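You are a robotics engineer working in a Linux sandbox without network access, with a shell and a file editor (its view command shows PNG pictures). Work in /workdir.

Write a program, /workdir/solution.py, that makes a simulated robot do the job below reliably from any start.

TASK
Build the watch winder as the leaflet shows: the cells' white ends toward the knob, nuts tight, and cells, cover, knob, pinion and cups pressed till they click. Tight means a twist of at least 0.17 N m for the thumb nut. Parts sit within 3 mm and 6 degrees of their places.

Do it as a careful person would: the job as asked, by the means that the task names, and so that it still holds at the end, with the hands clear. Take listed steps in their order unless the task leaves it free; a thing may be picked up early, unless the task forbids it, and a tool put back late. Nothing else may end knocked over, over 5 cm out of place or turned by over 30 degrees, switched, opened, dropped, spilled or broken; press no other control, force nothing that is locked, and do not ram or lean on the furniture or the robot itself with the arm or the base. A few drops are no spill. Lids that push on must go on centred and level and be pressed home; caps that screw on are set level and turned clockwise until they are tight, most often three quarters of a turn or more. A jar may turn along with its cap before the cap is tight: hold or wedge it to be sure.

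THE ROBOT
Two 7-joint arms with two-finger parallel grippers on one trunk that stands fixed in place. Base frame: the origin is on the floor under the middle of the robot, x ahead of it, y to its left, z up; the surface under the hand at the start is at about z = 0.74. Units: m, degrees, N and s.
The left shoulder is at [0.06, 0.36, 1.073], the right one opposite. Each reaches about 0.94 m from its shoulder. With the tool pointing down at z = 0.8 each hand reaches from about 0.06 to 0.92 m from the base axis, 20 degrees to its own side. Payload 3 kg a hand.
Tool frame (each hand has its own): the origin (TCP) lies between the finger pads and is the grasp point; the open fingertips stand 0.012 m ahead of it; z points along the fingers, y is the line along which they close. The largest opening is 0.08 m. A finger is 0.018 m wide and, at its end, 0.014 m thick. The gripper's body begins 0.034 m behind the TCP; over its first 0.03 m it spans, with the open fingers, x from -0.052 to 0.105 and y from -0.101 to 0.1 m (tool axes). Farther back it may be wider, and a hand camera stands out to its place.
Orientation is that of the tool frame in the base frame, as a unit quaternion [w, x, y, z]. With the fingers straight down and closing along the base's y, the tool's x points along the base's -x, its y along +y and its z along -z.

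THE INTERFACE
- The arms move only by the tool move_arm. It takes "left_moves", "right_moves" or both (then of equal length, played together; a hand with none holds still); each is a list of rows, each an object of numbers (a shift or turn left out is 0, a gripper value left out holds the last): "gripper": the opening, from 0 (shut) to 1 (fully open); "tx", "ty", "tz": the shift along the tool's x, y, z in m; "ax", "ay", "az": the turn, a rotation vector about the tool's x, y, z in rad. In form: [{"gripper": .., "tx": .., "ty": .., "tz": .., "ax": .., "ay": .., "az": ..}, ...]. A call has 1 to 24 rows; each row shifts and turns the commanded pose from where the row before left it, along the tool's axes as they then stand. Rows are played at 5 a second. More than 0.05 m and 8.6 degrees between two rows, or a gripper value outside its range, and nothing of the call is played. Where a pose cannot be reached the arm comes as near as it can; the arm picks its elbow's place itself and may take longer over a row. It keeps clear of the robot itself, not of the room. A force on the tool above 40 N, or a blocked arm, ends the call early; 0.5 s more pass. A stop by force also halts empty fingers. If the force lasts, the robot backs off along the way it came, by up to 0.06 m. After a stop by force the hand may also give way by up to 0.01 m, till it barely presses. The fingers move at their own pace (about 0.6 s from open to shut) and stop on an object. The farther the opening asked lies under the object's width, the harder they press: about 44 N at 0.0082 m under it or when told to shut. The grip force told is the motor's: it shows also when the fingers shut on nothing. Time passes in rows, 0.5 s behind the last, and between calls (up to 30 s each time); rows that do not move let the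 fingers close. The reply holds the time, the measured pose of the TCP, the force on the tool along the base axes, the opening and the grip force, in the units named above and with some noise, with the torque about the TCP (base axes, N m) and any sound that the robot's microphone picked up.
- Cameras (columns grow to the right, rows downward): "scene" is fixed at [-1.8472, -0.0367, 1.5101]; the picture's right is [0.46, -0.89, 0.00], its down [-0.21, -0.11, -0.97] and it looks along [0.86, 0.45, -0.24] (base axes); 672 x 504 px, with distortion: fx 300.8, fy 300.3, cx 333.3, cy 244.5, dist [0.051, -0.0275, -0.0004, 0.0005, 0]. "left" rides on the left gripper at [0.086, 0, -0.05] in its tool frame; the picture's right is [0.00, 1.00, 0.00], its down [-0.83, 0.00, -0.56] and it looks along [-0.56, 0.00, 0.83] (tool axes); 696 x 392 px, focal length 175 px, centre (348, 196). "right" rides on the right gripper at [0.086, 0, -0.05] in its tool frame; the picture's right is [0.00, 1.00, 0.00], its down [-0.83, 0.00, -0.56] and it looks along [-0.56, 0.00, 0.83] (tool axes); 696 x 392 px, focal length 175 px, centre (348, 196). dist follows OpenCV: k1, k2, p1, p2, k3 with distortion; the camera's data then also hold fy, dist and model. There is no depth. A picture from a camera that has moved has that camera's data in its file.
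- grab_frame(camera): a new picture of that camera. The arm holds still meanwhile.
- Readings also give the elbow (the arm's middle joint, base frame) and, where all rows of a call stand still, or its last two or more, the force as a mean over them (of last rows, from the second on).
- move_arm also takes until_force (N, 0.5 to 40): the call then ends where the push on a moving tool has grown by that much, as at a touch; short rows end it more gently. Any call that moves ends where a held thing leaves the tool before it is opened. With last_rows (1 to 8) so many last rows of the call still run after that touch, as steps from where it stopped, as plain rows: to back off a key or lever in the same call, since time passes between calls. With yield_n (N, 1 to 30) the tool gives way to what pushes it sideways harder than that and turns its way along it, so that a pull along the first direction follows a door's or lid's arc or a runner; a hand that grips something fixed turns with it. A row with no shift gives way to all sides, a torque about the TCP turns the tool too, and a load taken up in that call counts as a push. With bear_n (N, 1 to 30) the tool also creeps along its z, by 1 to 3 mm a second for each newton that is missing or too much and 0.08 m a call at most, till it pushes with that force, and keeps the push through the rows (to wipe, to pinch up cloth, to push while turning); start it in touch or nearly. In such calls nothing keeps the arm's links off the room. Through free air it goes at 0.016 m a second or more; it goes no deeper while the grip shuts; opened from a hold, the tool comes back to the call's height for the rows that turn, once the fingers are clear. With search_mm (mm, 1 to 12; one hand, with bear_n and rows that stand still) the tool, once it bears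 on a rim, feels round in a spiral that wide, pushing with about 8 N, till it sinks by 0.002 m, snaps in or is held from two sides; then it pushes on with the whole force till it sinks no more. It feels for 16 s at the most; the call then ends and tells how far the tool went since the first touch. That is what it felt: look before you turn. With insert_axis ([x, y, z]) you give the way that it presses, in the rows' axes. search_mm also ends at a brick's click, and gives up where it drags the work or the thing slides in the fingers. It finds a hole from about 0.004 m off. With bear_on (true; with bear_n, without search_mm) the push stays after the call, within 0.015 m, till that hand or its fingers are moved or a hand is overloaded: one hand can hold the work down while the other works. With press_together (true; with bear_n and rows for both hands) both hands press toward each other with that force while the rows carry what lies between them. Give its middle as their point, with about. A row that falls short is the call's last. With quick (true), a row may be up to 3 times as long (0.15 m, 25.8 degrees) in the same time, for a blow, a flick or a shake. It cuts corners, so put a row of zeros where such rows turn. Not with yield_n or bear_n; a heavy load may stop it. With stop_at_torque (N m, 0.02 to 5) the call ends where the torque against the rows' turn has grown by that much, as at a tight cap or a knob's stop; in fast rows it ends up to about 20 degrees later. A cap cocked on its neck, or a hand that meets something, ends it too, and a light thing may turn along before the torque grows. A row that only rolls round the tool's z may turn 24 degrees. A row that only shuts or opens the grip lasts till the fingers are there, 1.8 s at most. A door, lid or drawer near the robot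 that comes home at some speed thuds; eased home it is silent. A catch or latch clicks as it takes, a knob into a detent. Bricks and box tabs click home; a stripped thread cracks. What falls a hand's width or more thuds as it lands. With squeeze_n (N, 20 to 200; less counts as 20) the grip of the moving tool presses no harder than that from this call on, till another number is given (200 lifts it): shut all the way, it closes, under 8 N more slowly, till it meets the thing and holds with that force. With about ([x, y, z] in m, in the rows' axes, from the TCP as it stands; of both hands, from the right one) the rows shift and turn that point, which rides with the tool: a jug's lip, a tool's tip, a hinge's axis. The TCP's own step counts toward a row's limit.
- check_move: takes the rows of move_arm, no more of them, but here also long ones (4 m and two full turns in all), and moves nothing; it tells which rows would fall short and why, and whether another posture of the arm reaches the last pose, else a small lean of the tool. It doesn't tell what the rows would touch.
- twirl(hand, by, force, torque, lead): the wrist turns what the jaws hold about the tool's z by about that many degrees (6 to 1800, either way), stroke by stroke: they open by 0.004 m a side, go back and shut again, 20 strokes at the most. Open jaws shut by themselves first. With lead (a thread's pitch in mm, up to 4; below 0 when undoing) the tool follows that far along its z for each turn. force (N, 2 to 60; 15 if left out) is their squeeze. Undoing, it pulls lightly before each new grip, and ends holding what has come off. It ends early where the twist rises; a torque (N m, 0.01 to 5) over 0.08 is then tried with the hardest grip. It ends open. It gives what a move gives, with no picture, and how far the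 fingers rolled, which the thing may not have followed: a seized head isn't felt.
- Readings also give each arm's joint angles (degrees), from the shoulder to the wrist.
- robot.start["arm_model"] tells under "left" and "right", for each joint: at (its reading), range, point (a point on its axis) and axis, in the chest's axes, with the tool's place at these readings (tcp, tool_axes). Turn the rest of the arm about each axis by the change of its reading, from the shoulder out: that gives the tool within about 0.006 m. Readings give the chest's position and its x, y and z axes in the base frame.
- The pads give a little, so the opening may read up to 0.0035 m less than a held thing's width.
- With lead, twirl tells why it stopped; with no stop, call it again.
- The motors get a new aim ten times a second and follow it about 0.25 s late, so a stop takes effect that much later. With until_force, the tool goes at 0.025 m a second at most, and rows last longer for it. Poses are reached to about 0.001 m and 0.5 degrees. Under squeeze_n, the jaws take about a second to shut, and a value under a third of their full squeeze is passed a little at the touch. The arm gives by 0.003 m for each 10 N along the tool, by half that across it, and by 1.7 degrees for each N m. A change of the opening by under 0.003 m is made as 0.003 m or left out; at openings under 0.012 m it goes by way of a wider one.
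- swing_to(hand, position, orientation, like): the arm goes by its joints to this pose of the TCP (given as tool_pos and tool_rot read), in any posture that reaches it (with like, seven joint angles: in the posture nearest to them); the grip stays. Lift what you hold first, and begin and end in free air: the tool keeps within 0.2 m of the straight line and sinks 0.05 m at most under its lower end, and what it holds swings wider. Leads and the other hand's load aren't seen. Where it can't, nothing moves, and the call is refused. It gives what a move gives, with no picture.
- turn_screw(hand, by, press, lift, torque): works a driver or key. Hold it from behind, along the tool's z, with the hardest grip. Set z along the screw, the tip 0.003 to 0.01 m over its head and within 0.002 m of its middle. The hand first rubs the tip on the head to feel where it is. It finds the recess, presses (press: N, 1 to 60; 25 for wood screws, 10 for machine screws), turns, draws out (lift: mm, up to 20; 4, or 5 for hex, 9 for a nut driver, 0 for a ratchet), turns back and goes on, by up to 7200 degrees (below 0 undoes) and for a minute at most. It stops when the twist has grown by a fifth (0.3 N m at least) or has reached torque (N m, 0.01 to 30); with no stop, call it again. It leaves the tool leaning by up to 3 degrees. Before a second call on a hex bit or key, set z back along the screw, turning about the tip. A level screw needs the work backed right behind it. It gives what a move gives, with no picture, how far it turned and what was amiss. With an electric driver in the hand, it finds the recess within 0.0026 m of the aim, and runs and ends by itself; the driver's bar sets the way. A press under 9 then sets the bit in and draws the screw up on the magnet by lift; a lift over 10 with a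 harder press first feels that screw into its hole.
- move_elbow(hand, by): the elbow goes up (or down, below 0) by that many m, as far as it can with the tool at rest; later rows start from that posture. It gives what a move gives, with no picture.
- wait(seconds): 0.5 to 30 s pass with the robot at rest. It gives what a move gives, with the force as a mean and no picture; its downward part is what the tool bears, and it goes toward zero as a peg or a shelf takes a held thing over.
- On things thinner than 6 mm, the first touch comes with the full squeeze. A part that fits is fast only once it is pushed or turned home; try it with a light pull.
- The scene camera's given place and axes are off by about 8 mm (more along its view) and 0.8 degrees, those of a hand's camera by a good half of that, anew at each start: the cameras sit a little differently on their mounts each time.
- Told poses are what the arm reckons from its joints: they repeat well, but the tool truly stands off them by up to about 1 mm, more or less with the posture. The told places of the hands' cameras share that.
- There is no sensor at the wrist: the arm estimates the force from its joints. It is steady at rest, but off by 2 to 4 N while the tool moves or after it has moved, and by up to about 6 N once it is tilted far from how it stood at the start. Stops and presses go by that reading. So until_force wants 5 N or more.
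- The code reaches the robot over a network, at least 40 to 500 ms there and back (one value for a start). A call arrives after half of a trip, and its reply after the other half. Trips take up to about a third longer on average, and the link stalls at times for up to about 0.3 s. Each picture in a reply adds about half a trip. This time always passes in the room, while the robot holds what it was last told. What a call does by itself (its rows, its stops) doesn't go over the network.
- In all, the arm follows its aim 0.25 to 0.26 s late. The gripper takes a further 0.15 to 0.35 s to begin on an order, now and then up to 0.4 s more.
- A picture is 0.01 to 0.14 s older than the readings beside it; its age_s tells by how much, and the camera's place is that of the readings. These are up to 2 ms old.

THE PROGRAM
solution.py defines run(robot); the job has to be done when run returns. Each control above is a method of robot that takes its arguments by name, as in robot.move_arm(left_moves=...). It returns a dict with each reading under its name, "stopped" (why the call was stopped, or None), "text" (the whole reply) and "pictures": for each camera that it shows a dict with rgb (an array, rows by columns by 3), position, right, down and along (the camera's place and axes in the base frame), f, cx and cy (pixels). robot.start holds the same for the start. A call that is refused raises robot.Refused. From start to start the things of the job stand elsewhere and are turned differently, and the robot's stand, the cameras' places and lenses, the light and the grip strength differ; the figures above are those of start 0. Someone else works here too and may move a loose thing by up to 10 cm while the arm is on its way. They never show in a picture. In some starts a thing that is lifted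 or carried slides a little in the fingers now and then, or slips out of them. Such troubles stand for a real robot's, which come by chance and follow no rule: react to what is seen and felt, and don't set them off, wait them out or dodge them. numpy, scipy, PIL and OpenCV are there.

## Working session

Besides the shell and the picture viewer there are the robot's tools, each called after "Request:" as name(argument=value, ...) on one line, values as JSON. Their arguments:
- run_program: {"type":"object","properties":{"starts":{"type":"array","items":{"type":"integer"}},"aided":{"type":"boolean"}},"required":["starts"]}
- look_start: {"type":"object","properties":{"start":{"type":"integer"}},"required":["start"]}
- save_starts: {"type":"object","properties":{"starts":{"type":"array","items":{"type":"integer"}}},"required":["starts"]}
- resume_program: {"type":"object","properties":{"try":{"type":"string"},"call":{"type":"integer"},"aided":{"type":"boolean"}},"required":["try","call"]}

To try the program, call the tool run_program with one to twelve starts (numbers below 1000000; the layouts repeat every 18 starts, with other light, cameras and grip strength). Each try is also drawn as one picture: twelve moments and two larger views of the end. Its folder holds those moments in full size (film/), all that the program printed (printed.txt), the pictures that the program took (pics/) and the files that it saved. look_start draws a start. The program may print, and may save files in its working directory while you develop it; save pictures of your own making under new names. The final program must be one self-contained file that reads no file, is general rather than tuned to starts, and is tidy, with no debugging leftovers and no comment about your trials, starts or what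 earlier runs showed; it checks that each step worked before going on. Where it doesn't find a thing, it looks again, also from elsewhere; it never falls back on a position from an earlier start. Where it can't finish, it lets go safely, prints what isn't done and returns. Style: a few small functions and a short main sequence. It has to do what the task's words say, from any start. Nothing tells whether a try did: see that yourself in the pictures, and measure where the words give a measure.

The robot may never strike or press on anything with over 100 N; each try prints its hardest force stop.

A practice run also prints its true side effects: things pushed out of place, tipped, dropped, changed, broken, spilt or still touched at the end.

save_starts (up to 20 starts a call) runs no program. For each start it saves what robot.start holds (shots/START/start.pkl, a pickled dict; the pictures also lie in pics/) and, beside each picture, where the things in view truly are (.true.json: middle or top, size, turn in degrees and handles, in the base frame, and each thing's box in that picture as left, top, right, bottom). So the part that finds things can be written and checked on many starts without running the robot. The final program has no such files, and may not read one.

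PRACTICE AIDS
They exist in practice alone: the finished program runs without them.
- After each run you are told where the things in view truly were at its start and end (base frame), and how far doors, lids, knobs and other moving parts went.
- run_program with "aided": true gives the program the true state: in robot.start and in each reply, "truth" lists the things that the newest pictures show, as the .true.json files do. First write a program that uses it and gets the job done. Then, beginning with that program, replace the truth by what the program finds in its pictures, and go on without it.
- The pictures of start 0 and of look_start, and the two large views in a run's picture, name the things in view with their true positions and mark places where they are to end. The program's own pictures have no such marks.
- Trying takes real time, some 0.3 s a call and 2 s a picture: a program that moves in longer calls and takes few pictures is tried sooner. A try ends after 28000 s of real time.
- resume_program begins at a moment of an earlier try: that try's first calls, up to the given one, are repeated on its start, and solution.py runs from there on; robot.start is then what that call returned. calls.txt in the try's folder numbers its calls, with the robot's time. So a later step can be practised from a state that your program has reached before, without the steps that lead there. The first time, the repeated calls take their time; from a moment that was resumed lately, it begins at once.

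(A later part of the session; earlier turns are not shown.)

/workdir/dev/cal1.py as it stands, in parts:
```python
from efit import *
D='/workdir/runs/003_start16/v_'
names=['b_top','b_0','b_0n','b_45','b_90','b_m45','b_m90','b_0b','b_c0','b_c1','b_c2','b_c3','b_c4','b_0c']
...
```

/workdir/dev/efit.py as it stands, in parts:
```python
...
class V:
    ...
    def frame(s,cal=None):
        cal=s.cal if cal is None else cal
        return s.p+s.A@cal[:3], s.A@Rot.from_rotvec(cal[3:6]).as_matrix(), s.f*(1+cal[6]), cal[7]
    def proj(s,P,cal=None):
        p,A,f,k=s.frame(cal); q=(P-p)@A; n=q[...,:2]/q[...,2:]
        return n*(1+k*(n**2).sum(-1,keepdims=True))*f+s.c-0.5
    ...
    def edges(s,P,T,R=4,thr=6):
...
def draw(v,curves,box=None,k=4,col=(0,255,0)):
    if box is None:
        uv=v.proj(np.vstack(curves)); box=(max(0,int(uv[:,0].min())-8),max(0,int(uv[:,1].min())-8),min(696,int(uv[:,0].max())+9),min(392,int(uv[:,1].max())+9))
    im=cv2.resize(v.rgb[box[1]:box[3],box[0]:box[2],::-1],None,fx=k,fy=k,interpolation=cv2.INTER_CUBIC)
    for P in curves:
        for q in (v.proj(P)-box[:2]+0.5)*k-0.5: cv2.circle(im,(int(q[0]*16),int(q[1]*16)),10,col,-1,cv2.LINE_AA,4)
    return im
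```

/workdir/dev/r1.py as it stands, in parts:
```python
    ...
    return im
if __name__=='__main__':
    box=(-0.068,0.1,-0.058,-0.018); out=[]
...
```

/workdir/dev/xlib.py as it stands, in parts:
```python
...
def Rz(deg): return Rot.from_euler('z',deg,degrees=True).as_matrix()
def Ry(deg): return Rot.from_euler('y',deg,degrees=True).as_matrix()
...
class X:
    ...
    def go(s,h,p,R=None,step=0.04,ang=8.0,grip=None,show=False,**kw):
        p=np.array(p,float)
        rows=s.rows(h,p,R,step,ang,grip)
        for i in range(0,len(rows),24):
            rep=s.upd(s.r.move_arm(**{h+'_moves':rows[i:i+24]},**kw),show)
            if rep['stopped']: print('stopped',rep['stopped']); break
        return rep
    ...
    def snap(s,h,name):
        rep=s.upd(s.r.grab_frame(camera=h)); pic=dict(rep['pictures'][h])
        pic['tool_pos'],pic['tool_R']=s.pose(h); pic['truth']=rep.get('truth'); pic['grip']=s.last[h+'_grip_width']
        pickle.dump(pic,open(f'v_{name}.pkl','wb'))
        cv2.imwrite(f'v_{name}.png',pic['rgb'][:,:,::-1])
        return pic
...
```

Request:
run_program(starts=[16], aided=true)

```text
start 16: the program ran to its end; ended at 80 s after 67 calls; force stops 1, the hardest at 78 N; side effects: winder base is still touched; picture: runs/005_start16/film.png
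truly, at the start (base frame, m): winder base middle [0.51, -0.115, 0.775], turned 92.0 degrees; motor middle [0.608, 0.137, 0.759], turned -22.0 degrees; large gear middle [0.631, 0.353, 0.756], turned -141.0 degrees; spacer middle [0.493, 0.48, 0.754], turned 82.0 degrees; large gear middle [0.625, 0.239, 0.756], turned 171.0 degrees; brass bridge middle [0.374, -0.053, 0.757], turned -74.0 degrees; gold watch middle [0.586, -0.299, 0.758], turned 24.0 degrees; silver watch middle [0.636, -0.096, 0.758], turned -66.0 degrees; cell middle [0.474, 0.386, 0.747], turned -32.0 degrees; cell middle [0.462, 0.166, 0.747], turned 34.0 degrees; cell cover middle [0.506, 0.286, 0.75], turned -97.0 degrees; watch cup middle [0.44, -0.439, 0.754], turned 83.0 degrees; thumb nut middle [0.53, -0.418, 0.747], turned 136.0 degrees; speed knob middle [0.686, -0.361, 0.748], turned -25.0 degrees; leaflet middle [0.805, -0.032, 0.873], turned -93.0 degrees; bridge rest middle [0.374, -0.053, 0.747], turned -74.0 degrees
truly, at the end (base frame, m): winder base middle [0.512, -0.075, 0.858], turned 86.0 degrees; motor middle [0.608, 0.137, 0.759], turned -22.0 degrees; large gear middle [0.625, 0.239, 0.756], turned 171.0 degrees; brass bridge middle [0.374, -0.053, 0.757], turned -74.0 degrees; gold watch middle [0.586, -0.299, 0.758], turned 24.0 degrees; silver watch middle [0.636, -0.096, 0.758], turned -66.0 degrees; thumb nut middle [0.334, -0.234, 0.747], turned -1.0 degrees; watch cup middle [0.44, -0.439, 0.754], turned 83.0 degrees; thumb nut middle [0.53, -0.418, 0.747], turned 136.0 degrees; watch cup middle [0.31, -0.307, 0.754], turned 48.0 degrees; speed knob middle [0.686, -0.361, 0.748], turned -25.0 degrees; bridge rest middle [0.374, -0.053, 0.747], turned -74.0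 degrees; leaflet middle [0.805, -0.032, 0.873], turned -93.0 degrees
0.11] [-3.6, 1.2, 5.7] 0.0 32.5 None
up1 [ 550.  -500.3  752. ] [ 0.    0.   -0.11] [-2.4, 0.9, 3.0] 0.0 33.3 None
up1 [ 550.  -500.3  752. ] [ 0.    0.   -0.11] [-1.3, 0.7, 0.8] 0.0 34.0 None
up1 [ 550.  -500.2  752. ] [ 0.    0.   -0.11] [-0.9, 0.6, -1.5] 0.0 34.8 None
up1 [ 550.1 -500.2  752.8] [ 0.    0.   -0.11] [-0.9, 1.2, -2.4] 0.0 35.6 None
up1 [ 550.2 -500.1  754. ] [ 0.    0.   -0.11] [-1.4, 1.3, -2.7] 0.0 36.4 None
up1 [ 549.9 -500.2  755.1] [ 0.    0.   -0.11] [-2.3, 1.5, -2.8] 0.0 37.1 None
up1 [ 550.1 -500.   756.2] [ 0.    0.   -0.11] [-2.0, 1.7, -2.4] 0.0 37.9 None
stopped stopped in row 7 (right hand): the force on the tool passed its limit at 78 N (the readings are from after the stop); the commanded pose is now the measured one
at [ 548.1 -113.3  784.4] [0.   0.34 1.6 ] [-0.7, 0.7, -0.8] 0.0161 60.6 stopped in row 7 (right hand): the force on the tool passed its limit at 78 N (the readings are from after the stop); the commanded pose is now the measured one
wait [ 548.2 -113.3  784.4] [0.   0.34 1.49] [-0.6, 0.8, -1.0] 0.0161 62.2 None
grip [ 548.3 -113.7  784.4] [0.   0.34 1.49] [-0.1, -0.7, -1.2] 0.0062 63.4 None
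32.7
lift [ 547.5 -113.5  786.6] [ 0.   -0.11  1.49] [2.0, 1.8, -9.8] 0.0062 64.3 None
clock: 65.9
left_tool_pos: [0.4499, 0.4, 1.001]
left_tool_rot: [0.0, -0.002, 1.0, -0.001]
left_contact_force: [-0.3, 1.1, 0.1]
left_mean force: [-0.31, 1.11, 0.12]
left_ft_torque: [-0.11, -0.06, 0.1]
left_grip_width: 0.0801
left_grasp_force: 0.0
left_joint angles: [-22.5, -22.6, 16.8, 152.5, 8.5, 49.6, -12.2]
left_elbow: [0.024, 0.319, 1.3951]
right_tool_pos: [0.5475, -0.1135, 0.7867]
right_tool_rot: [0.001, -0.013, 1.0, 0.0]
right_contact_force: [1.8, 1.9, -9.6]
right_mean force: [1.98, 1.95, -9.72]
right_ft_torque: [-0.06, -0.39, 0.14]
right_grip_width: 0.0062
right_grasp_force: 33.5
right_joint angles: [24.6, 28.9, 2.0, 126.9, -2.5, 24.2, 27.1]
right_elbow: [0.2631, -0.2639, 1.3099]
chest position: [0.0002, -0.0001, 1.0729]
chest axes: [[1.0, 0.0, -0.0002], [0.0, 1.0, 0.0], [0.0002, 0.0, 1.0]]
stops so far: 1, the hardest at 78 N
stopped stopped in row 5 (right hand): the held thing left the tool; the commanded pose is now the measured one
moved [546.9 -84.9 791.9] [  0.23  -0.11 -14.59] [0.0, 1.1, 1.0] 0.0 68.9 None
down [548.9 -59.3 779.7] [ -0.23  -0.23 -33.97] [-6.8, -16.0, 11.9] 0.0 72.0 None
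[{'name': 'winder base', 'centre': [0.512, -0.075, 0.857], 'size': [0.224, 0.11, 0.07], 'yaw': 86.0, 'tilt': 5, 'foot_top_z': [0.816, 0.898]}]
```

```bash
cd /workdir/runs/005_start16; head -64 printed.txt | grep -v -E "^left|^chest"; python3 -c "
import cv2,numpy as np
f=lambda n,b=(150,0,550,330):cv2.resize(cv2.imread(f'v_{n}.png')[b[1]:b[3],b[0]:b[2]],None,fx=1.4,fy=1.4,interpolation=cv2.INTER_CUBIC)
cv2.imwrite('/workdir/pics/a.png',np.vstack([np.hstack([f(n)[::-1,::-1] for n in ['hand_a','hand_b','hand_d']]),np.hstack([f(n) for n in ['lift','lift2','after']])]))
"
```

```text
go [-0.5  0.1  0.2] [ 0.11  0.11 -0.11] [-0.5, 1.4, -0.6] 0.0801 3.2 None
wait [-0.4  0.   0.3] [ 0.    0.   -0.11] [-0.1, 1.0, -1.1] 0.0801 4.2 None
wait [-0.4  0.   0.3] [ 0.    0.   -0.11] [-0.3, 0.9, -1.3] 0.0801 5.3 None
wait [-0.4  0.   0.3] [ 0.    0.   -0.11] [-0.2, 1.1, -1.1] 0.0801 6.3 None
zero [-0.4  0.   0.3] [ 0.    0.   -0.11] [-0.3, 1.0, -1.2] 0.0801 7.1 None
zero [-0.4  0.1  0.3] [ 0.    0.   -0.11] [0.0, 0.9, -1.0] 0.0801 7.9 None
zero [-0.5  0.   0.3] [ 0.    0.   -0.11] [-0.2, 1.1, -1.2] 0.0801 8.7 None
+x.3 [ 0.4 -0.4  0.3] [ 0.    0.   -0.11] [0.4, 0.7, -1.6] 0.0801 9.4 None
+x.3 [ 0.4 -0.4  0.4] [ 0.    0.   -0.11] [0.1, 1.0, -1.3] 0.0801 10.2 None
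+x.3 [ 0.4 -0.4  0.4] [ 0.    0.   -0.11] [0.1, 0.8, -1.3] 0.0801 11.0 None
+x.3 [1.  0.4 0.2] [ 0.    0.   -0.11] [0.0, 0.7, -1.4] 0.0801 11.8 None
+x.3 [ 2.  -0.2  0.4] [ 0.    0.   -0.11] [-0.3, 0.6, -1.0] 0.0801 12.5 None
+x.3 [ 1.9 -0.1  0.4] [ 0.    0.   -0.11] [-0.4, 0.7, -1.0] 0.0801 13.3 None
+y.5 [ 2.  -0.1  0.4] [ 0.    0.   -0.11] [-0.3, 0.5, -1.1] 0.0801 14.1 None
+y.5 [2.2 0.7 0. ] [ 0.    0.   -0.11] [-0.5, 0.4, -1.6] 0.0801 14.8 None
+y.5 [1.2 1.2 0. ] [ 0.    0.   -0.11] [0.0, 0.9, -1.7] 0.0801 15.6 None
+y.5 [2.  2.2 0.1] [ 0.    0.   -0.11] [0.1, 0.3, -1.4] 0.0801 16.4 None
-y.5 [1.3 1.3 0.1] [ 0.    0.   -0.11] [0.2, 1.0, -1.4] 0.0801 17.2 None
-y.5 [1.4 1.4 0.2] [ 0.    0.   -0.11] [0.2, 0.9, -1.4] 0.0801 17.9 None
-y.5 [1.3 0.1 0.2] [ 0.    0.   -0.11] [-0.1, 1.1, -1.3] 0.0801 18.7 None
-y.5 [1.4 0.2 0.3] [ 0.    0.   -0.11] [-0.3, 1.4, -1.2] 0.0801 19.5 None
go [ 0.9 -0.5  0.1] [0.   0.   0.46] [-0.9, 1.5, -0.9] 0.0801 20.3 None
go [-0.4  0.3  0. ] [ 0.    0.   -0.11] [-0.3, 1.7, -0.4] 0.0801 21.0 None
go [-0.4  0.2  0. ] [ 0.    0.   -0.11] [-0.2, 1.7, -0.5] 0.0801 21.8 None
shut [-0.4  0.3 -0.1] [ 0.    0.   -0.11] [-0.3, 1.8, -0.4] 0.0 23.6 None
stopped stopped in row 7 (right hand): the force on the tool changed by as much as was asked; the commanded pose now lies on the row's line, as far along as the tool got
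touch [ 549.9 -500.2  752.1] [ 0.    0.11 -0.11] [-0.5, 0.4, -1.9] 0.0 26.3 stopped in row 7 (right hand): the force on the tool changed by as much as was asked; the commanded pose now lies on the row's line, as far along as the tool got
clock: 26.3
right_tool_pos: [0.5499, -0.5002, 0.7521]
right_tool_rot: [-0.001, 0.001, 1.0, 0.0]
right_contact_force: [-0.5, 0.4, -1.9]
right_ft_torque: [-0.03, -0.07, 0.12]
right_grip_width: 0.0
right_grasp_force: 24.4
right_joint angles: [-10.5, 30.7, -4.3, 132.5, 7.6, 17.0, -21.4]
right_elbow: [0.2868, -0.408, 1.303]
right joints allow a turn about the tool's z of: [180.0, -240.0]
stopped in row 7 (right hand): the force on the tool changed by as much as was asked; the commanded pose now lies on the row's line, as far along as the tool got
wait [ 550.  -500.3  752. ] [ 0.    0.   -0.11] [-0.7, 0.6, -1.9] 0.0 27.9 None
zero [ 550.  -500.3  752. ] [ 0.    0.   -0.11] [-0.8, 0.4, -2.0] 0.0 28.7 None
down1 [ 550.  -500.3  752. ] [ 0.    0.   -0.11] [-1.6, 0.7, 0.9] 0.0 29.4 None
down1 [ 550.  -500.3  752. ] [ 0.    0.   -0.11] [-2.5, 0.8, 3.1] 0.0 30.2 None
down1 [ 550.  -500.3  752. ] [ 0.    0.   -0.11] [-3.5, 1.2, 5.5] 0.0 31.0 None
down1 [ 550.  -500.3  752. ] [ 0.    0.   -0.11] [-4.2, 1.4, 7.8] 0.0 31.7 None
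up1 [ 550.  -500.3  752. ] [ 0.    0.   -0.11] [-3.6, 1.2, 5.7] 0.0 32.5 None
up1 [ 550.  -500.3  752. ] [ 0.    0.   -0.11] [-2.4, 0.9, 3.0] 0.0 33.3 None
up1 [ 550.  -500.3  752. ] [ 0.    0.   -0.11] [-1.3, 0.7, 0.8] 0.0 34.0 None
up1 [ 550.  -500.2  752. ] [ 0.    0.   -0.11] [-0.9, 0.6, -1.5] 0.0 34.8 None
up1 [ 550.1 -500.2  752.8] [ 0.    0.   -0.11] [-0.9, 1.2, -2.4] 0.0 35.6 None
up1 [ 550.2 -500.1  754. ] [ 0.    0.   -0.11] [-1.4, 1.3, -2.7] 0.0 36.4 None
up1 [ 549.9 -500.2  755.1] [ 0.    0.   -0.11] [-2.3, 1.5, -2.8] 0.0 37.1 None
up1 [ 550.1 -500.   756.2] [ 0.    0.   -0.11] [-2.0, 1.7, -2.4] 0.0 37.9 None
stopped stopped in row 7 (right hand): the force on the tool passed its limit at 78 N (the readings are from after the stop); the commanded pose is now the measured one
at [ 548.1 -113.3  784.4] [0.   0.34 1.6 ] [-0.7, 0.7, -0.8] 0.0161 60.6 stopped in row 7 (right hand): the force on the tool passed its limit at 78 N (the readings are from after the stop); the commanded pose is now the measured one
```

View /workdir/pics/a.png

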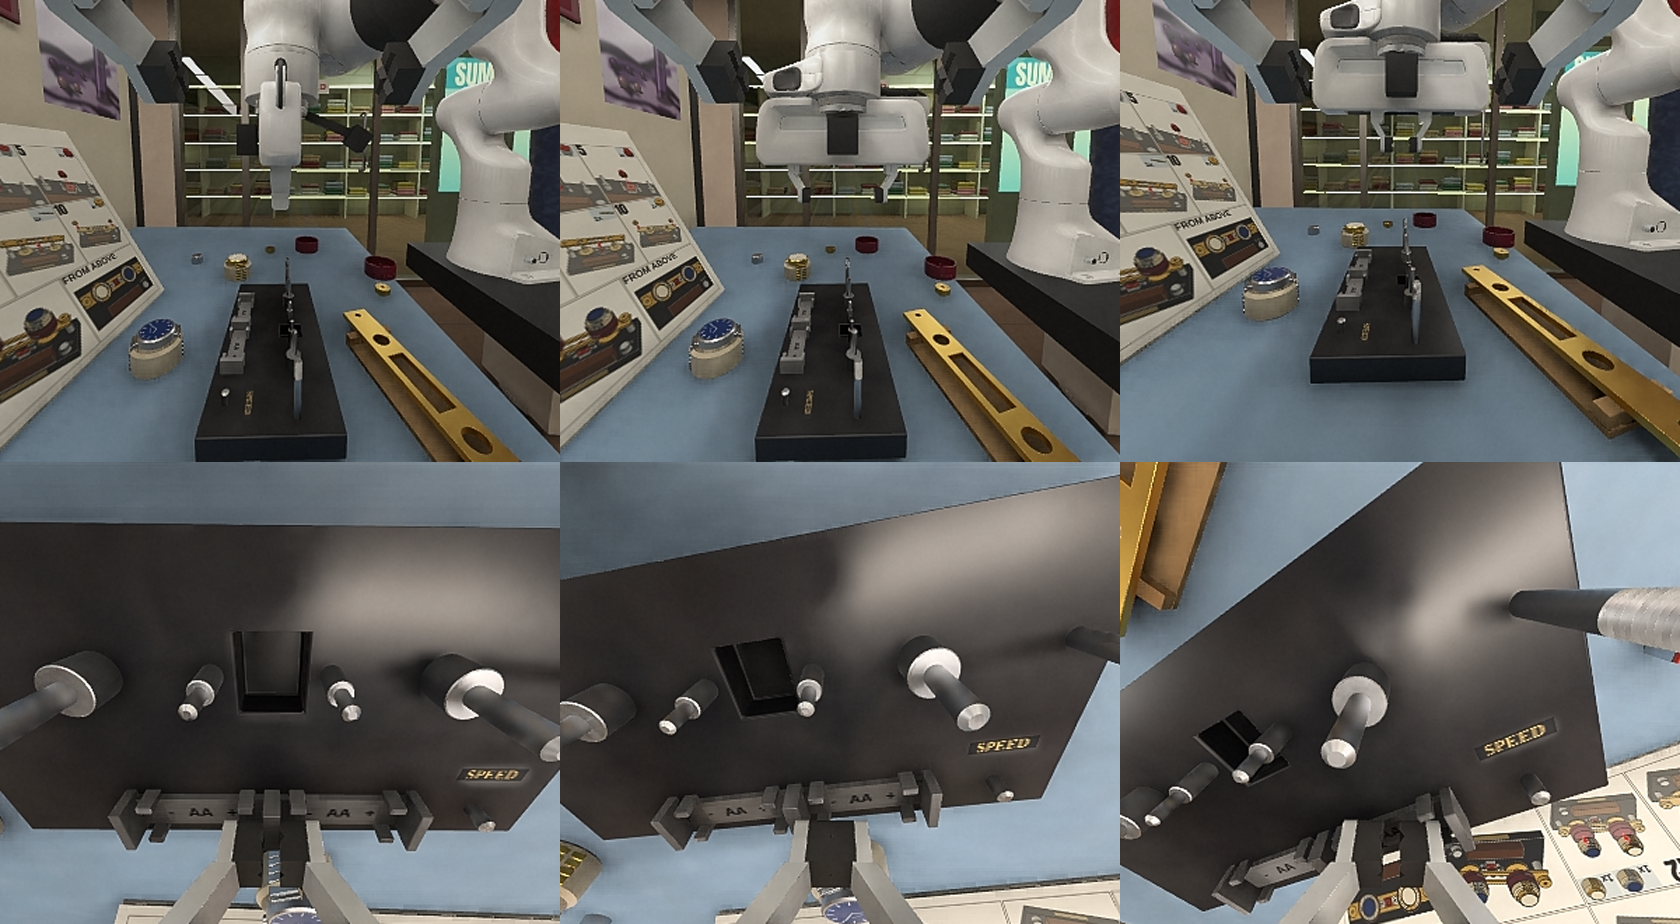

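```bash
mkdir -p /workdir/src; cd /workdir/src; cat > a_geometry.py <<'EOF'
"""Builds the watch winder in the order of its leaflet, guided by the hand cameras, force and sound."""
import itertools
from dataclasses import dataclass, field

import cv2
import numpy as np
from scipy.ndimage import distance_transform_edt
from scipy.spatial.transform import Rotation

MM = 0.001
DOWN = np.diag([-1.0, 1.0, -1.0])


class Trouble(Exception):
    """A step did not work."""


# ---------------------------------------------------------------- poses and solids

def pose(position=(0, 0, 0), yaw=0.0, turn=None):
    """A 4 x 4 pose from a position and a yaw in degrees, or a rotation matrix."""
    result = np.eye(4)
    result[:3, :3] = Rotation.from_euler("z", yaw, degrees=True).as_matrix() if turn is None else turn
    result[:3, 3] = position
    return result


def carry(frame, points):
    return np.asarray(points) @ frame[:3, :3].T + frame[:3, 3]


def yaw_of(frame):
    return np.degrees(np.arctan2(frame[1, 0] - frame[0, 1], frame[0, 0] + frame[1, 1]))


def wrap(angle, period=360):
    return (angle + period / 2) % period - period / 2


def unit(vectors):
    return vectors / np.maximum(np.linalg.norm(vectors, axis=-1, keepdims=True), 1e-12)


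class Solid:
    """A convex solid between two rings of corners (mm), with points along its edges.

    `edges` says which of them a camera can make out: l(ow ring), h(igh ring), s(ides).
    """

    def __init__(self, low, high, edges="lhs"):
        low, high = np.array(low, float) * MM, np.array(high, float) * MM
        self.corners = np.vstack([low, high])
        along = np.roll(low, -1, 0) - low
        top = unit(np.cross(along[0], along[1]))
        sides = unit(np.cross(along, high - low))
        self.normals = np.vstack([sides, -top, top])
        self.offsets = (self.normals * np.vstack([low, low[0], high[0]])).sum(1)
        rows = []
        for i in range(len(low)):
            lines = {"l": (low[i - 1], low[i], -top, True), "h": (high[i - 1], high[i], top, True),
                     "s": (low[i], high[i], sides[i], len(low) < 8)}
            for start, end, face, sharp in (lines[key] for key in edges):
                count = int(np.clip(np.linalg.norm(end - start) / (2 * MM), 1, 60))
                rows += [[*(start + (end - start) * (k + 0.5) / count), *unit(end - start), *sides[i - 1], *face, sharp]
                         for k in range(count)]
        self.edges = np.array(rows).reshape(-1, 13)

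    def hides(self, points, eye):
        """Whether the lines from the points to the eye pass through the solid."""
        gap = self.offsets - 0.15 * MM - points @ self.normals.T
        rate = (eye - points) @ self.normals.T
        reach = gap / np.where(abs(rate) < 1e-12, 1e-12, rate)
        enter = np.where(rate < 0, reach, 0).max(1)
        leave = np.where(rate >= 0, reach, 1).min(1)
        return enter < leave


def box(length, width, z0, z1, x=0, y=0, edges="lhs"):
    ring = [(x + a * length / 2, y + b * width / 2) for a, b in ((1, -1), (1, 1), (-1, 1), (-1, -1))]
    return Solid([(*c, z0) for c in ring], [(*c, z1) for c in ring], edges)


def circle(diameter):
    angles = np.linspace(0, 2 * np.pi, 40 if diameter > 20 else 24, endpoint=False)
    return np.stack([np.cos(angles), np.sin(angles)], 1) * diameter / 2


def disc(diameter, z0, z1, x=0, y=0, edges="lhs"):
    ring = circle(diameter) + (x, y)
    return Solid([(*c, z0) for c in ring], [(*c, z1) for c in ring], edges)


def mark(diameter, z, x=0):
    """The rim of a hole or dial in a top face."""
    return disc(diameter, z - 0.01, z, x, edges="h")


def rod(diameter, x0, x1):
    """A cylinder that lies along x."""
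    ring = circle(diameter) + (0, diameter / 2)
    return Solid([(x0, *c) for c in ring], [(x1, *c) for c in ring])
EOF
cd ../dev; cat > meas.py <<'EOF'
import sys; sys.path.insert(0,'/workdir/src')
from a_geometry import *
from efit import V,draw,least_squares,Rz
D='/workdir/runs/003_start16/v_'
calr=np.load('/workdir/dev/cal16r.npy')[7:15]
def vis(solids,eye):
    E=np.vstack([s.edges for s in solids]); P=E[:,:3]
    f1=((eye-P)*E[:,6:9]).sum(1)>0; f2=((eye-P)*E[:,9:12]).sum(1)>0
    k=(f1^f2)|(f1&f2&(E[:,12]>0)); E=E[k]
    for s in solids: E=E[~s.hides(E[:,:3],eye)]
    return E
def pics(solids,T,vs,sz=400):
    out=[]
    for v in vs:
        E=vis(solids,carry(np.linalg.inv(T),v.frame()[0])); P=carry(T,E[:,:3]); uv=v.proj(P); c=(uv.min(0)+uv.max(0))/2; r=int((uv.max(0)-uv.min(0)).max()/2+6)
        b=(max(0,int(c[0])-r),max(0,int(c[1])-r),int(c[0])+r,int(c[1])+r)
        im=draw(v,[P],b,sz/(2*r)); o=np.zeros((sz,sz,3),np.uint8); o[:im.shape[0],:im.shape[1]]=im[:sz,:sz]; out.append(o)
    return out
def fitdims(make,dims,xyyaw,vs,freecal=False,z=0.74,freeyaw=False,Rs=(4,2.5,1.5,1.5),thr=6):
    q=np.array([*xyyaw,*dims],float); q[:2]*=1000; q0=q.copy()
    for R in Rs:
        rowsJ=[];rs=[]
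        def pts(q,v,sel=None):
            T=pose([q[0]*MM,q[1]*MM,z],q[2]); S=make(*q[3:]); return T,S
        T,S=pts(q,None)
        for v in vs:
            eye=carry(np.linalg.inv(T),v.frame()[0]); Eall=np.vstack([s.edges for s in S]); E=vis(S,eye)
            idx=[int(np.where((Eall==e).all(1))[0][0]) for e in E]
            uv,n,ok=v.edges(carry(T,E[:,:3]),E[:,3:6]@T[:3,:3].T,R,thr=thr)
            r=((v.proj(carry(T,E[:,:3]))-uv)*n).sum(1); J=[]
            for i in range(len(q)):
                for h in (0.003,-0.003):
                    qq=q.copy(); qq[i]+=h; T2,S2=pts(qq,v); E2=np.vstack([s.edges for s in S2])
                    if len(E2)==len(Eall): break
                J.append((((v.proj(carry(T2,E2[idx,:3]))-uv)*n).sum(1)-r)/h)
            rowsJ.append(np.array(J).T[ok]); rs.append(r[ok])
        J=np.vstack(rowsJ); r=np.concatenate(rs); d=np.zeros(len(q)); pri=np.ones(len(q))*0.3; pri[2]=0.01 if freeyaw else 1e4
        for _ in range(8):
            w=1/(1+((r+J@d)/(0.25*R))**2); d=-np.linalg.solve(J.T@(J*w[:,None])+np.diag(pri),J.T@(w*r))
        q+=d
    print(np.round(q,2),'res',np.round(np.median(abs(r+J@d)),2))
    return pts(q,None)[::-1]
def load(n,cal=calr):
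    v=V(D+n+'.pkl'); v.cal=cal.copy(); return v
if __name__=='__main__':
    rows=[]
    for name,make,dims,p in [
      ('gold_watch',lambda d,h,d2,h2,d3,h3,d4:[disc(d,0,h),disc(d2,h,h2,edges='h'),disc(d3,h2,h3,edges='hs'),mark(d4,h3)],[50,22,43,27,38,36,34],(0.586,-0.299,24)),
      ('watch_cup',lambda d,h,d2:[disc(d,0,h),mark(d2,h)],[58,27,53],(0.44,-0.439,0)),
      ('thumb_nut',lambda d,h,d2:[disc(d,0,h),mark(d2,h)],[24,13,6],(0.53,-0.418,0)),
      ('speed_knob',lambda d,h,d2,h2:[disc(d,0,h),disc(d2,h,h2,edges='h')],[24,12,22,16],(0.686,-0.361,0))]:
        vs=[load(name+'_'+s) for s in 'bac']; print(name,end=' ')
        S,T=fitdims(make,dims,p,vs); rows.append(np.vstack(pics(S,T,vs,380)))
    cv2.imwrite('/workdir/pics/a.png',np.hstack(rows))
EOF
python3 meas.py
```

```text
gold_watch [ 585.34 -298.82   24.     51.37   23.31   40.68   24.19   34.37   36.48   34.44] res 0.49
watch_cup [ 440.17 -438.44    0.     57.63   26.53   57.74] res 0.18
thumb_nut [ 529.67 -417.71    0.     23.63   12.41    6.15] res 0.24
speed_knob [ 685.71 -361.05    0.     21.57   13.33   21.06   15.64] res 0.24
```

View /workdir/pics/a.png

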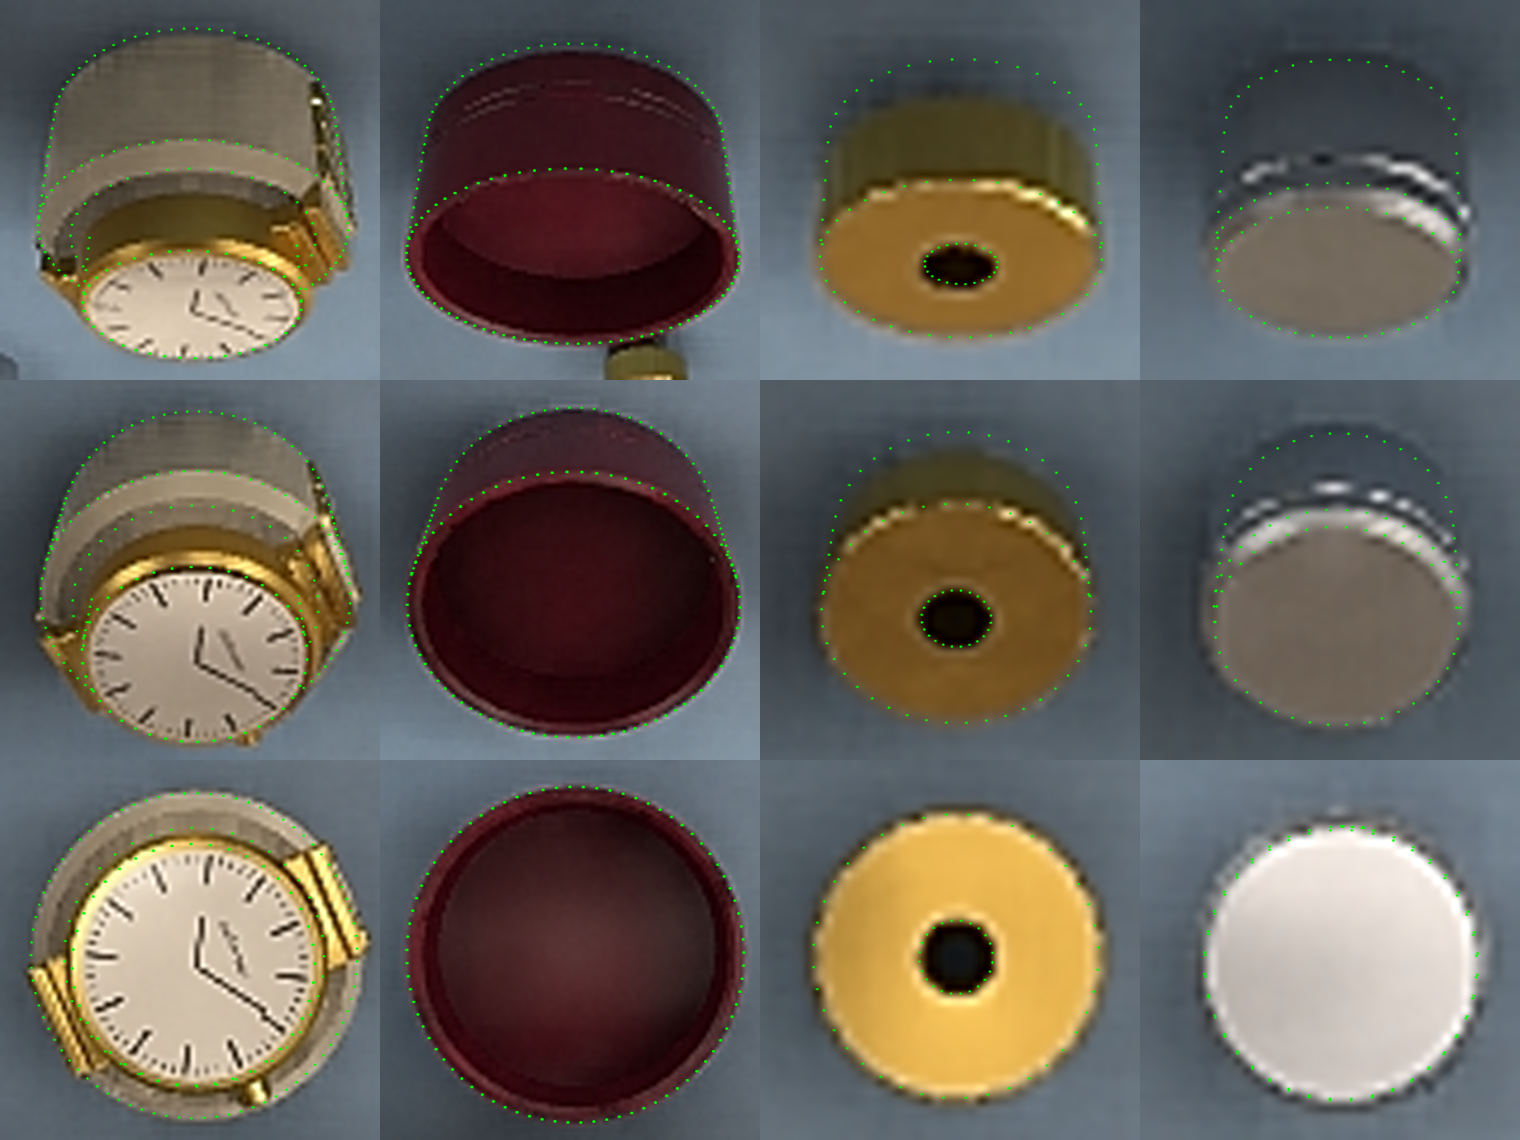

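```bash
cd /workdir/dev; cat > t4.py <<'EOF'
def run(robot):
    x=X(robot)
    T={}
    for t in x.truth: T.setdefault(t['name'],[]).append(t)
    b=np.array(T['winder base'][0]['centre'])
    for h,s in (('left',1),('right',-1)): x.go(h,[0.42,0.42*s,1.0],DOWN)
    for h,s in (('left',1),('right',-1)):
        for k,p in enumerate([(0.42,0.42,0.97),(0.74,0.44,0.97),(0.70,0.14,1.0),(0.42,0.14,0.97)]):
            x.go(h,[p[0],p[1]*s,p[2]],DOWN); x.snap(h,f'{h}_s{k}')
        sh=np.array([0.06,0.36*s]); d=b[:2]-sh; r=np.linalg.norm(d); c=sh+d*min(1,0.74/r); az=np.degrees(np.arctan2(d[1],d[0]))
        x.go(h,[*c,0.97],Rz(az)@DOWN)
        for k,y in enumerate([-90,0,90]):
            x.go(h,[*c,0.89],Rz(az+y)@DOWN); x.snap(h,f'{h}_c{k}')
        u=d/r
        x.go(h,[*(c-u*0.08),0.87],Rz(az)@DOWN); x.snap(h,f'{h}_c3')
        x.go(h,[*(c-u*0.05),0.89],Rz(az)@Ry(25)@DOWN); x.snap(h,f'{h}_c4')
        x.go(h,[0.42,0.42*s,1.0],DOWN)
EOF
cat xlib.py t4.py > ../solution.py
```

```text
(no output)
```

Request:
run_program(starts=[0,1,2,3,4,5], aided=true)

```text
start 0: the program ran to its end; ended at 62 s after 42 calls; force stops 0; side effects: none; picture: runs/006_start0/film.png
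truly, at the start (base frame, m): winder base middle [0.734, -0.092, 0.775], turned -3.0 degrees; motor middle [0.567, 0.404, 0.759], turned -148.0 degrees; small gear middle [0.799, 0.18, 0.747], turned 75.0 degrees; large gear middle [0.615, 0.145, 0.756], turned 5.0 degrees; spacer middle [0.665, 0.271, 0.754], turned 48.0 degrees; small gear middle [0.485, 0.216, 0.747], turned 93.0 degrees; large gear middle [0.861, 0.376, 0.756], turned -44.0 degrees; spacer middle [0.596, 0.209, 0.754], turned -27.0 degrees; brass bridge middle [0.523, -0.037, 0.757], turned -89.0 degrees; gold watch middle [0.724, -0.333, 0.758], turned -140.0 degrees; silver watch middle [0.789, -0.22, 0.758], turned -177.0 degrees; cell middle [0.785, 0.374, 0.747], turned -129.0 degrees; cell middle [0.735, 0.134, 0.747], turned -7.0 degrees; cell cover middle [0.494, 0.376, 0.75], turned 111.0 degrees; red pinion middle [0.725, 0.202, 0.747], turned -119.0 degrees; thumb nut middle [0.831, -0.283, 0.747], turned -54.0 degrees
truly, at the end (base frame, m): winder base middle [0.734, -0.092, 0.775], turned -3.0 degrees; small gear middle [0.799, 0.18, 0.747], turned 75.0 degrees; large gear middle [0.615, 0.145, 0.756], turned 5.0 degrees; spacer middle [0.665, 0.271, 0.754], turned 48.0 degrees; small gear middle [0.485, 0.216, 0.747], turned 93.0 degrees; large gear middle [0.861, 0.376, 0.756], turned -44.0 degrees; spacer middle [0.596, 0.209, 0.754], turned -27.0 degrees; brass bridge middle [0.523, -0.037, 0.757], turned -89.0 degrees; gold watch middle [0.724, -0.333, 0.758], turned -140.0 degrees; silver watch middle [0.789, -0.22, 0.758], turned -177.0 degrees; cell middle [0.785, 0.374, 0.747], turned -129.0 degrees; cell middle [0.735, 0.134, 0.747], turned -7.0 degrees; cell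 cover middle [0.494, 0.376, 0.75], turned 111.0 degrees; red pinion middle [0.725, 0.202, 0.747], turned -119.0 degrees; thumb nut middle [0.831, -0.283, 0.747], turned -54.0 degrees; watch cup middle [0.586, -0.224, 0.754], turned -180.0 degrees

start 1: the program ran to its end; ended at 70 s after 42 calls; force stops 0; side effects: none; picture: runs/006_start1/film.png
truly, at the start (base frame, m): winder base middle [0.656, -0.024, 0.775], turned -98.0 degrees; motor middle [0.596, 0.284, 0.759], turned -85.0 degrees; small gear middle [0.616, 0.157, 0.747], turned 136.0 degrees; large gear middle [0.81, 0.112, 0.756], turned 15.0 degrees; spacer middle [0.477, 0.098, 0.754], turned 154.0 degrees; small gear middle [0.576, 0.416, 0.747], turned 31.0 degrees; large gear middle [0.512, 0.41, 0.756], turned 129.0 degrees; spacer middle [0.755, 0.121, 0.754], turned -95.0 degrees; brass bridge middle [0.535, -0.03, 0.757], turned -90.0 degrees; gold watch middle [0.807, -0.05, 0.758], turned 118.0 degrees; silver watch middle [0.792, -0.252, 0.758], turned -68.0 degrees; cell middle [0.679, 0.382, 0.747], turned 10.0 degrees; cell middle [0.54, 0.327, 0.747], turned -11.0 degrees; cell cover middle [0.706, 0.22, 0.75], turned -73.0 degrees; red pinion middle [0.649, 0.278, 0.747], turned 163.0 degrees; thumb nut middle [0.831, -0.122, 0.747], turned -52.0 degrees
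truly, at the end (base frame, m): winder base middle [0.656, -0.024, 0.775], turned -98.0 degrees; motor middle [0.596, 0.284, 0.759], turned -85.0 degrees; small gear middle [0.616, 0.157, 0.747], turned 136.0 degrees; large gear middle [0.81, 0.112, 0.756], turned 15.0 degrees; spacer middle [0.477, 0.098, 0.754], turned 154.0 degrees; small gear middle [0.576, 0.416, 0.747], turned 31.0 degrees; large gear middle [0.512, 0.41, 0.756], turned 129.0 degrees; spacer middle [0.755, 0.121, 0.754], turned -95.0 degrees; brass bridge middle [0.535, -0.03, 0.757], turned -90.0 degrees; gold watch middle [0.807, -0.05, 0.758], turned 118.0 degrees; silver watch middle [0.792, -0.252, 0.758], turned -68.0 degrees; cell middle [0.679, 0.382, 0.747], turned 10.0 degrees; cell middle [0.54, 0.327, 0.747], turned -11.0 degrees; cell cover middle [0.706, 0.22, 0.75], turned -73.0 degrees; red pinion middle [0.649, 0.278, 0.747], turned 163.0 degrees; thumb nut middle [0.831, -0.122, 0.747], turned -52.0 degrees

start 2: the program ran to its end; ended at 60 s after 42 calls; force stops 0; side effects: none; picture: runs/006_start2/film.png
truly, at the start (base frame, m): winder base middle [0.612, -0.042, 0.775], turned -84.0 degrees; motor middle [0.438, 0.026, 0.759], turned -161.0 degrees; small gear middle [0.673, 0.229, 0.747], turned 69.0 degrees; large gear middle [0.758, 0.018, 0.756], turned -153.0 degrees; spacer middle [0.496, 0.406, 0.754], turned 119.0 degrees; small gear middle [0.664, 0.472, 0.747], turned 89.0 degrees; large gear middle [0.448, 0.282, 0.756], turned 53.0 degrees; spacer middle [0.629, 0.338, 0.754], turned -25.0 degrees; brass bridge middle [0.5, -0.075, 0.757], turned -88.0 degrees; gold watch middle [0.664, -0.227, 0.758], turned -22.0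 degrees; silver watch middle [0.497, -0.269, 0.758], turned -152.0 degrees; cell middle [0.662, 0.291, 0.747], turned 34.0 degrees; cell middle [0.436, 0.067, 0.747], turned 0.0 degrees; cell cover middle [0.745, 0.234, 0.75], turned 84.0 degrees; red pinion middle [0.584, 0.139, 0.747], turned -163.0 degrees; thumb nut middle [0.593, -0.301, 0.747], turned 145.0 degrees
truly, at the end (base frame, m): winder base middle [0.612, -0.042, 0.775], turned -84.0 degrees; motor middle [0.438, 0.026, 0.759], turned -161.0 degrees; small gear middle [0.673, 0.229, 0.747], turned 69.0 degrees; large gear middle [0.758, 0.018, 0.756], turned -153.0 degrees; spacer middle [0.629, 0.338, 0.754], turned -25.0 degrees; brass bridge middle [0.5, -0.075, 0.757], turned -88.0 degrees; gold watch middle [0.664, -0.227, 0.758], turned -22.0 degrees; silver watch middle [0.497, -0.269, 0.758], turned -152.0 degrees; cell middle [0.662, 0.291, 0.747], turned 34.0 degrees; cell middle [0.436, 0.067, 0.747], turned 0.0 degrees; cell cover middle [0.745, 0.234, 0.75], turned 84.0 degrees; red pinion middle [0.584, 0.139, 0.747], turned -163.0 degrees; thumb nut middle [0.593, -0.301, 0.747], turned 145.0 degrees; watch cup middle [0.563, -0.51, 0.754], turned 109.0 degrees; thumb nut middle [0.424, -0.12, 0.747], turned 113.0 degrees; watch cup middle [0.45, -0.37, 0.754], turned 45.0 degrees

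start 3: the program ran to its end; ended at 63 s after 42 calls; force stops 0; side effects: none; picture: runs/006_start3/film.png
truly, at the start (base frame, m): winder base middle [0.578, -0.262, 0.775], turned -12.0 degrees; motor middle [0.318, -0.014, 0.759], turned 167.0 degrees; small gear middle [0.552, -0.088, 0.747], turned 140.0 degrees; large gear middle [0.516, 0.031, 0.756], turned -19.0 degrees; spacer middle [0.452, 0.047, 0.754], turned 54.0 degrees; small gear middle [0.465, 0.233, 0.747], turned 145.0 degrees; large gear middle [0.391, 0.174, 0.756], turned 19.0 degrees; spacer middle [0.582, 0.187, 0.754], turned -32.0 degrees; brass bridge middle [0.373, -0.18, 0.757], turned -86.0 degrees; gold watch middle [0.521, -0.576, 0.758], turned 38.0 degrees; silver watch middle [0.762, -0.459, 0.758], turned 16.0 degrees; cell middle [0.735, 0.112, 0.747], turned 111.0 degrees; cell middle [0.468, -0.143, 0.747], turned 171.0 degrees; cell cover middle [0.382, 0.331, 0.75], turned 138.0 degrees; red pinion middle [0.59, 0.12, 0.747], turned -83.0 degrees; thumb nut middle [0.523, -0.37, 0.747], turned 168.0 degrees
truly, at the end (base frame, m): winder base middle [0.578, -0.262, 0.775], turned -12.0 degrees; motor middle [0.318, -0.014, 0.759], turned 167.0 degrees; small gear middle [0.552, -0.088, 0.747], turned 140.0 degrees; large gear middle [0.516, 0.031, 0.756], turned -19.0 degrees; spacer middle [0.452, 0.047, 0.754], turned 54.0 degrees; small gear middle [0.465, 0.233, 0.747], turned 145.0 degrees; large gear middle [0.391, 0.174, 0.756], turned 19.0 degrees; spacer middle [0.582, 0.187, 0.754], turned -32.0 degrees; brass bridge middle [0.373, -0.18, 0.757], turned -86.0 degrees; gold watch middle [0.521, -0.576, 0.758], turned 38.0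 degrees; silver watch middle [0.762, -0.459, 0.758], turned 16.0 degrees; cell middle [0.735, 0.112, 0.747], turned 111.0 degrees; cell middle [0.468, -0.143, 0.747], turned 171.0 degrees; cell cover middle [0.382, 0.331, 0.75], turned 138.0 degrees; red pinion middle [0.59, 0.12, 0.747], turned -83.0 degrees; thumb nut middle [0.523, -0.37, 0.747], turned 168.0 degrees

start 4: the program ran to its end; ended at 60 s after 42 calls; force stops 0; side effects: none; picture: runs/006_start4/film.png
truly, at the start (base frame, m): winder base middle [0.724, -0.105, 0.775], turned -163.0 degrees; motor middle [0.7, 0.18, 0.759], turned 71.0 degrees; small gear middle [0.693, 0.017, 0.747], turned -67.0 degrees; large gear middle [0.591, 0.374, 0.756], turned -88.0 degrees; spacer middle [0.783, 0.133, 0.754], turned 71.0 degrees; small gear middle [0.724, 0.347, 0.747], turned -160.0 degrees; large gear middle [0.498, 0.249, 0.756], turned 73.0 degrees; spacer middle [0.837, 0.042, 0.754], turned -107.0 degrees; brass bridge middle [0.54, -0.099, 0.757], turned -97.0 degrees; gold watch middle [0.512, -0.421, 0.758], turned 178.0 degrees; silver watch middle [0.785, -0.345, 0.758], turned 159.0 degrees; cell middle [0.656, 0.229, 0.747], turned -157.0 degrees; cell middle [0.485, 0.144, 0.747], turned -116.0 degrees; cell cover middle [0.592, 0.228, 0.75], turned -85.0 degrees; red pinion middle [0.615, 0.124, 0.747], turned 62.0 degrees; thumb nut middle [0.872, -0.296, 0.747], turned -128.0 degrees
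truly, at the end (base frame, m): winder base middle [0.724, -0.105, 0.775], turned -163.0 degrees; motor middle [0.7, 0.18, 0.759], turned 71.0 degrees; small gear middle [0.693, 0.017, 0.747], turned -67.0 degrees; large gear middle [0.591, 0.374, 0.756], turned -88.0 degrees; spacer middle [0.783, 0.133, 0.754], turned 71.0 degrees; small gear middle [0.724, 0.347, 0.747], turned -160.0 degrees; large gear middle [0.498, 0.249, 0.756], turned 73.0 degrees; spacer middle [0.837, 0.042, 0.754], turned -107.0 degrees; brass bridge middle [0.54, -0.099, 0.757], turned -97.0 degrees; gold watch middle [0.512, -0.421, 0.758], turned 178.0 degrees; silver watch middle [0.785, -0.345, 0.758], turned 159.0 degrees; cell middle [0.656, 0.229, 0.747], turned -157.0 degrees; cell middle [0.485, 0.144, 0.747], turned -116.0 degrees; cell cover middle [0.592, 0.228, 0.75], turned -85.0 degrees; red pinion middle [0.615, 0.124, 0.747], turned 62.0 degrees; thumb nut middle [0.872, -0.296, 0.747], turned -128.0 degrees

start 5: the program ran to its end; ended at 71 s after 42 calls; force stops 0; side effects: none; picture: runs/006_start5/film.png
truly, at the start (base frame, m): winder base middle [0.647, -0.077, 0.775], turned -88.0 degrees; motor middle [0.638, 0.248, 0.759], turned 71.0 degrees; small gear middle [0.776, 0.329, 0.747], turned -106.0 degrees; large gear middle [0.852, 0.325, 0.756], turned 80.0 degrees; spacer middle [0.712, 0.189, 0.754], turned -54.0 degrees; small gear middle [0.694, 0.335, 0.747], turned -126.0 degrees; large gear middle [0.562, 0.42, 0.756], turned -94.0 degrees; spacer middle [0.482, 0.121, 0.754], turned 20.0 degrees; brass bridge middle [0.492, -0.032, 0.757], turned -90.0 degrees; gold watch middle [0.755, -0.515, 0.758], turned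 -32.0 degrees; silver watch middle [0.785, -0.408, 0.758], turned -35.0 degrees; cell middle [0.769, 0.075, 0.747], turned -45.0 degrees; cell middle [0.807, -0.149, 0.747], turned 47.0 degrees; cell cover middle [0.532, 0.295, 0.75], turned -112.0 degrees; red pinion middle [0.775, -0.068, 0.747], turned 105.0 degrees; thumb nut middle [0.635, -0.307, 0.747], turned -63.0 degrees
truly, at the end (base frame, m): winder base middle [0.647, -0.077, 0.775], turned -88.0 degrees; motor middle [0.638, 0.248, 0.759], turned 71.0 degrees; small gear middle [0.776, 0.329, 0.747], turned -106.0 degrees; large gear middle [0.852, 0.325, 0.756], turned 80.0 degrees; spacer middle [0.712, 0.189, 0.754], turned -54.0 degrees; small gear middle [0.694, 0.335, 0.747], turned -126.0 degrees; spacer middle [0.482, 0.121, 0.754], turned 20.0 degrees; brass bridge middle [0.492, -0.032, 0.757], turned -90.0 degrees; gold watch middle [0.755, -0.515, 0.758], turned -32.0 degrees; silver watch middle [0.785, -0.408, 0.758], turned -35.0 degrees; cell middle [0.769, 0.075, 0.747], turned -45.0 degrees; cell cover middle [0.532, 0.295, 0.75], turned -112.0 degrees; red pinion middle [0.775, -0.068, 0.747], turned 105.0 degrees; thumb nut middle [0.635, -0.307, 0.747], turned -63.0 degrees; watch cup middle [0.743, -0.292, 0.754], turned 179.0 degrees; thumb nut middle [0.547, -0.29, 0.747], turned -53.0 degrees
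```

```bash
ls /workdir/runs
```

```text
002_start16
003_start16
004_start16
005_start16
006_start0
006_start1
006_start2
006_start3
006_start4
006_start5
```

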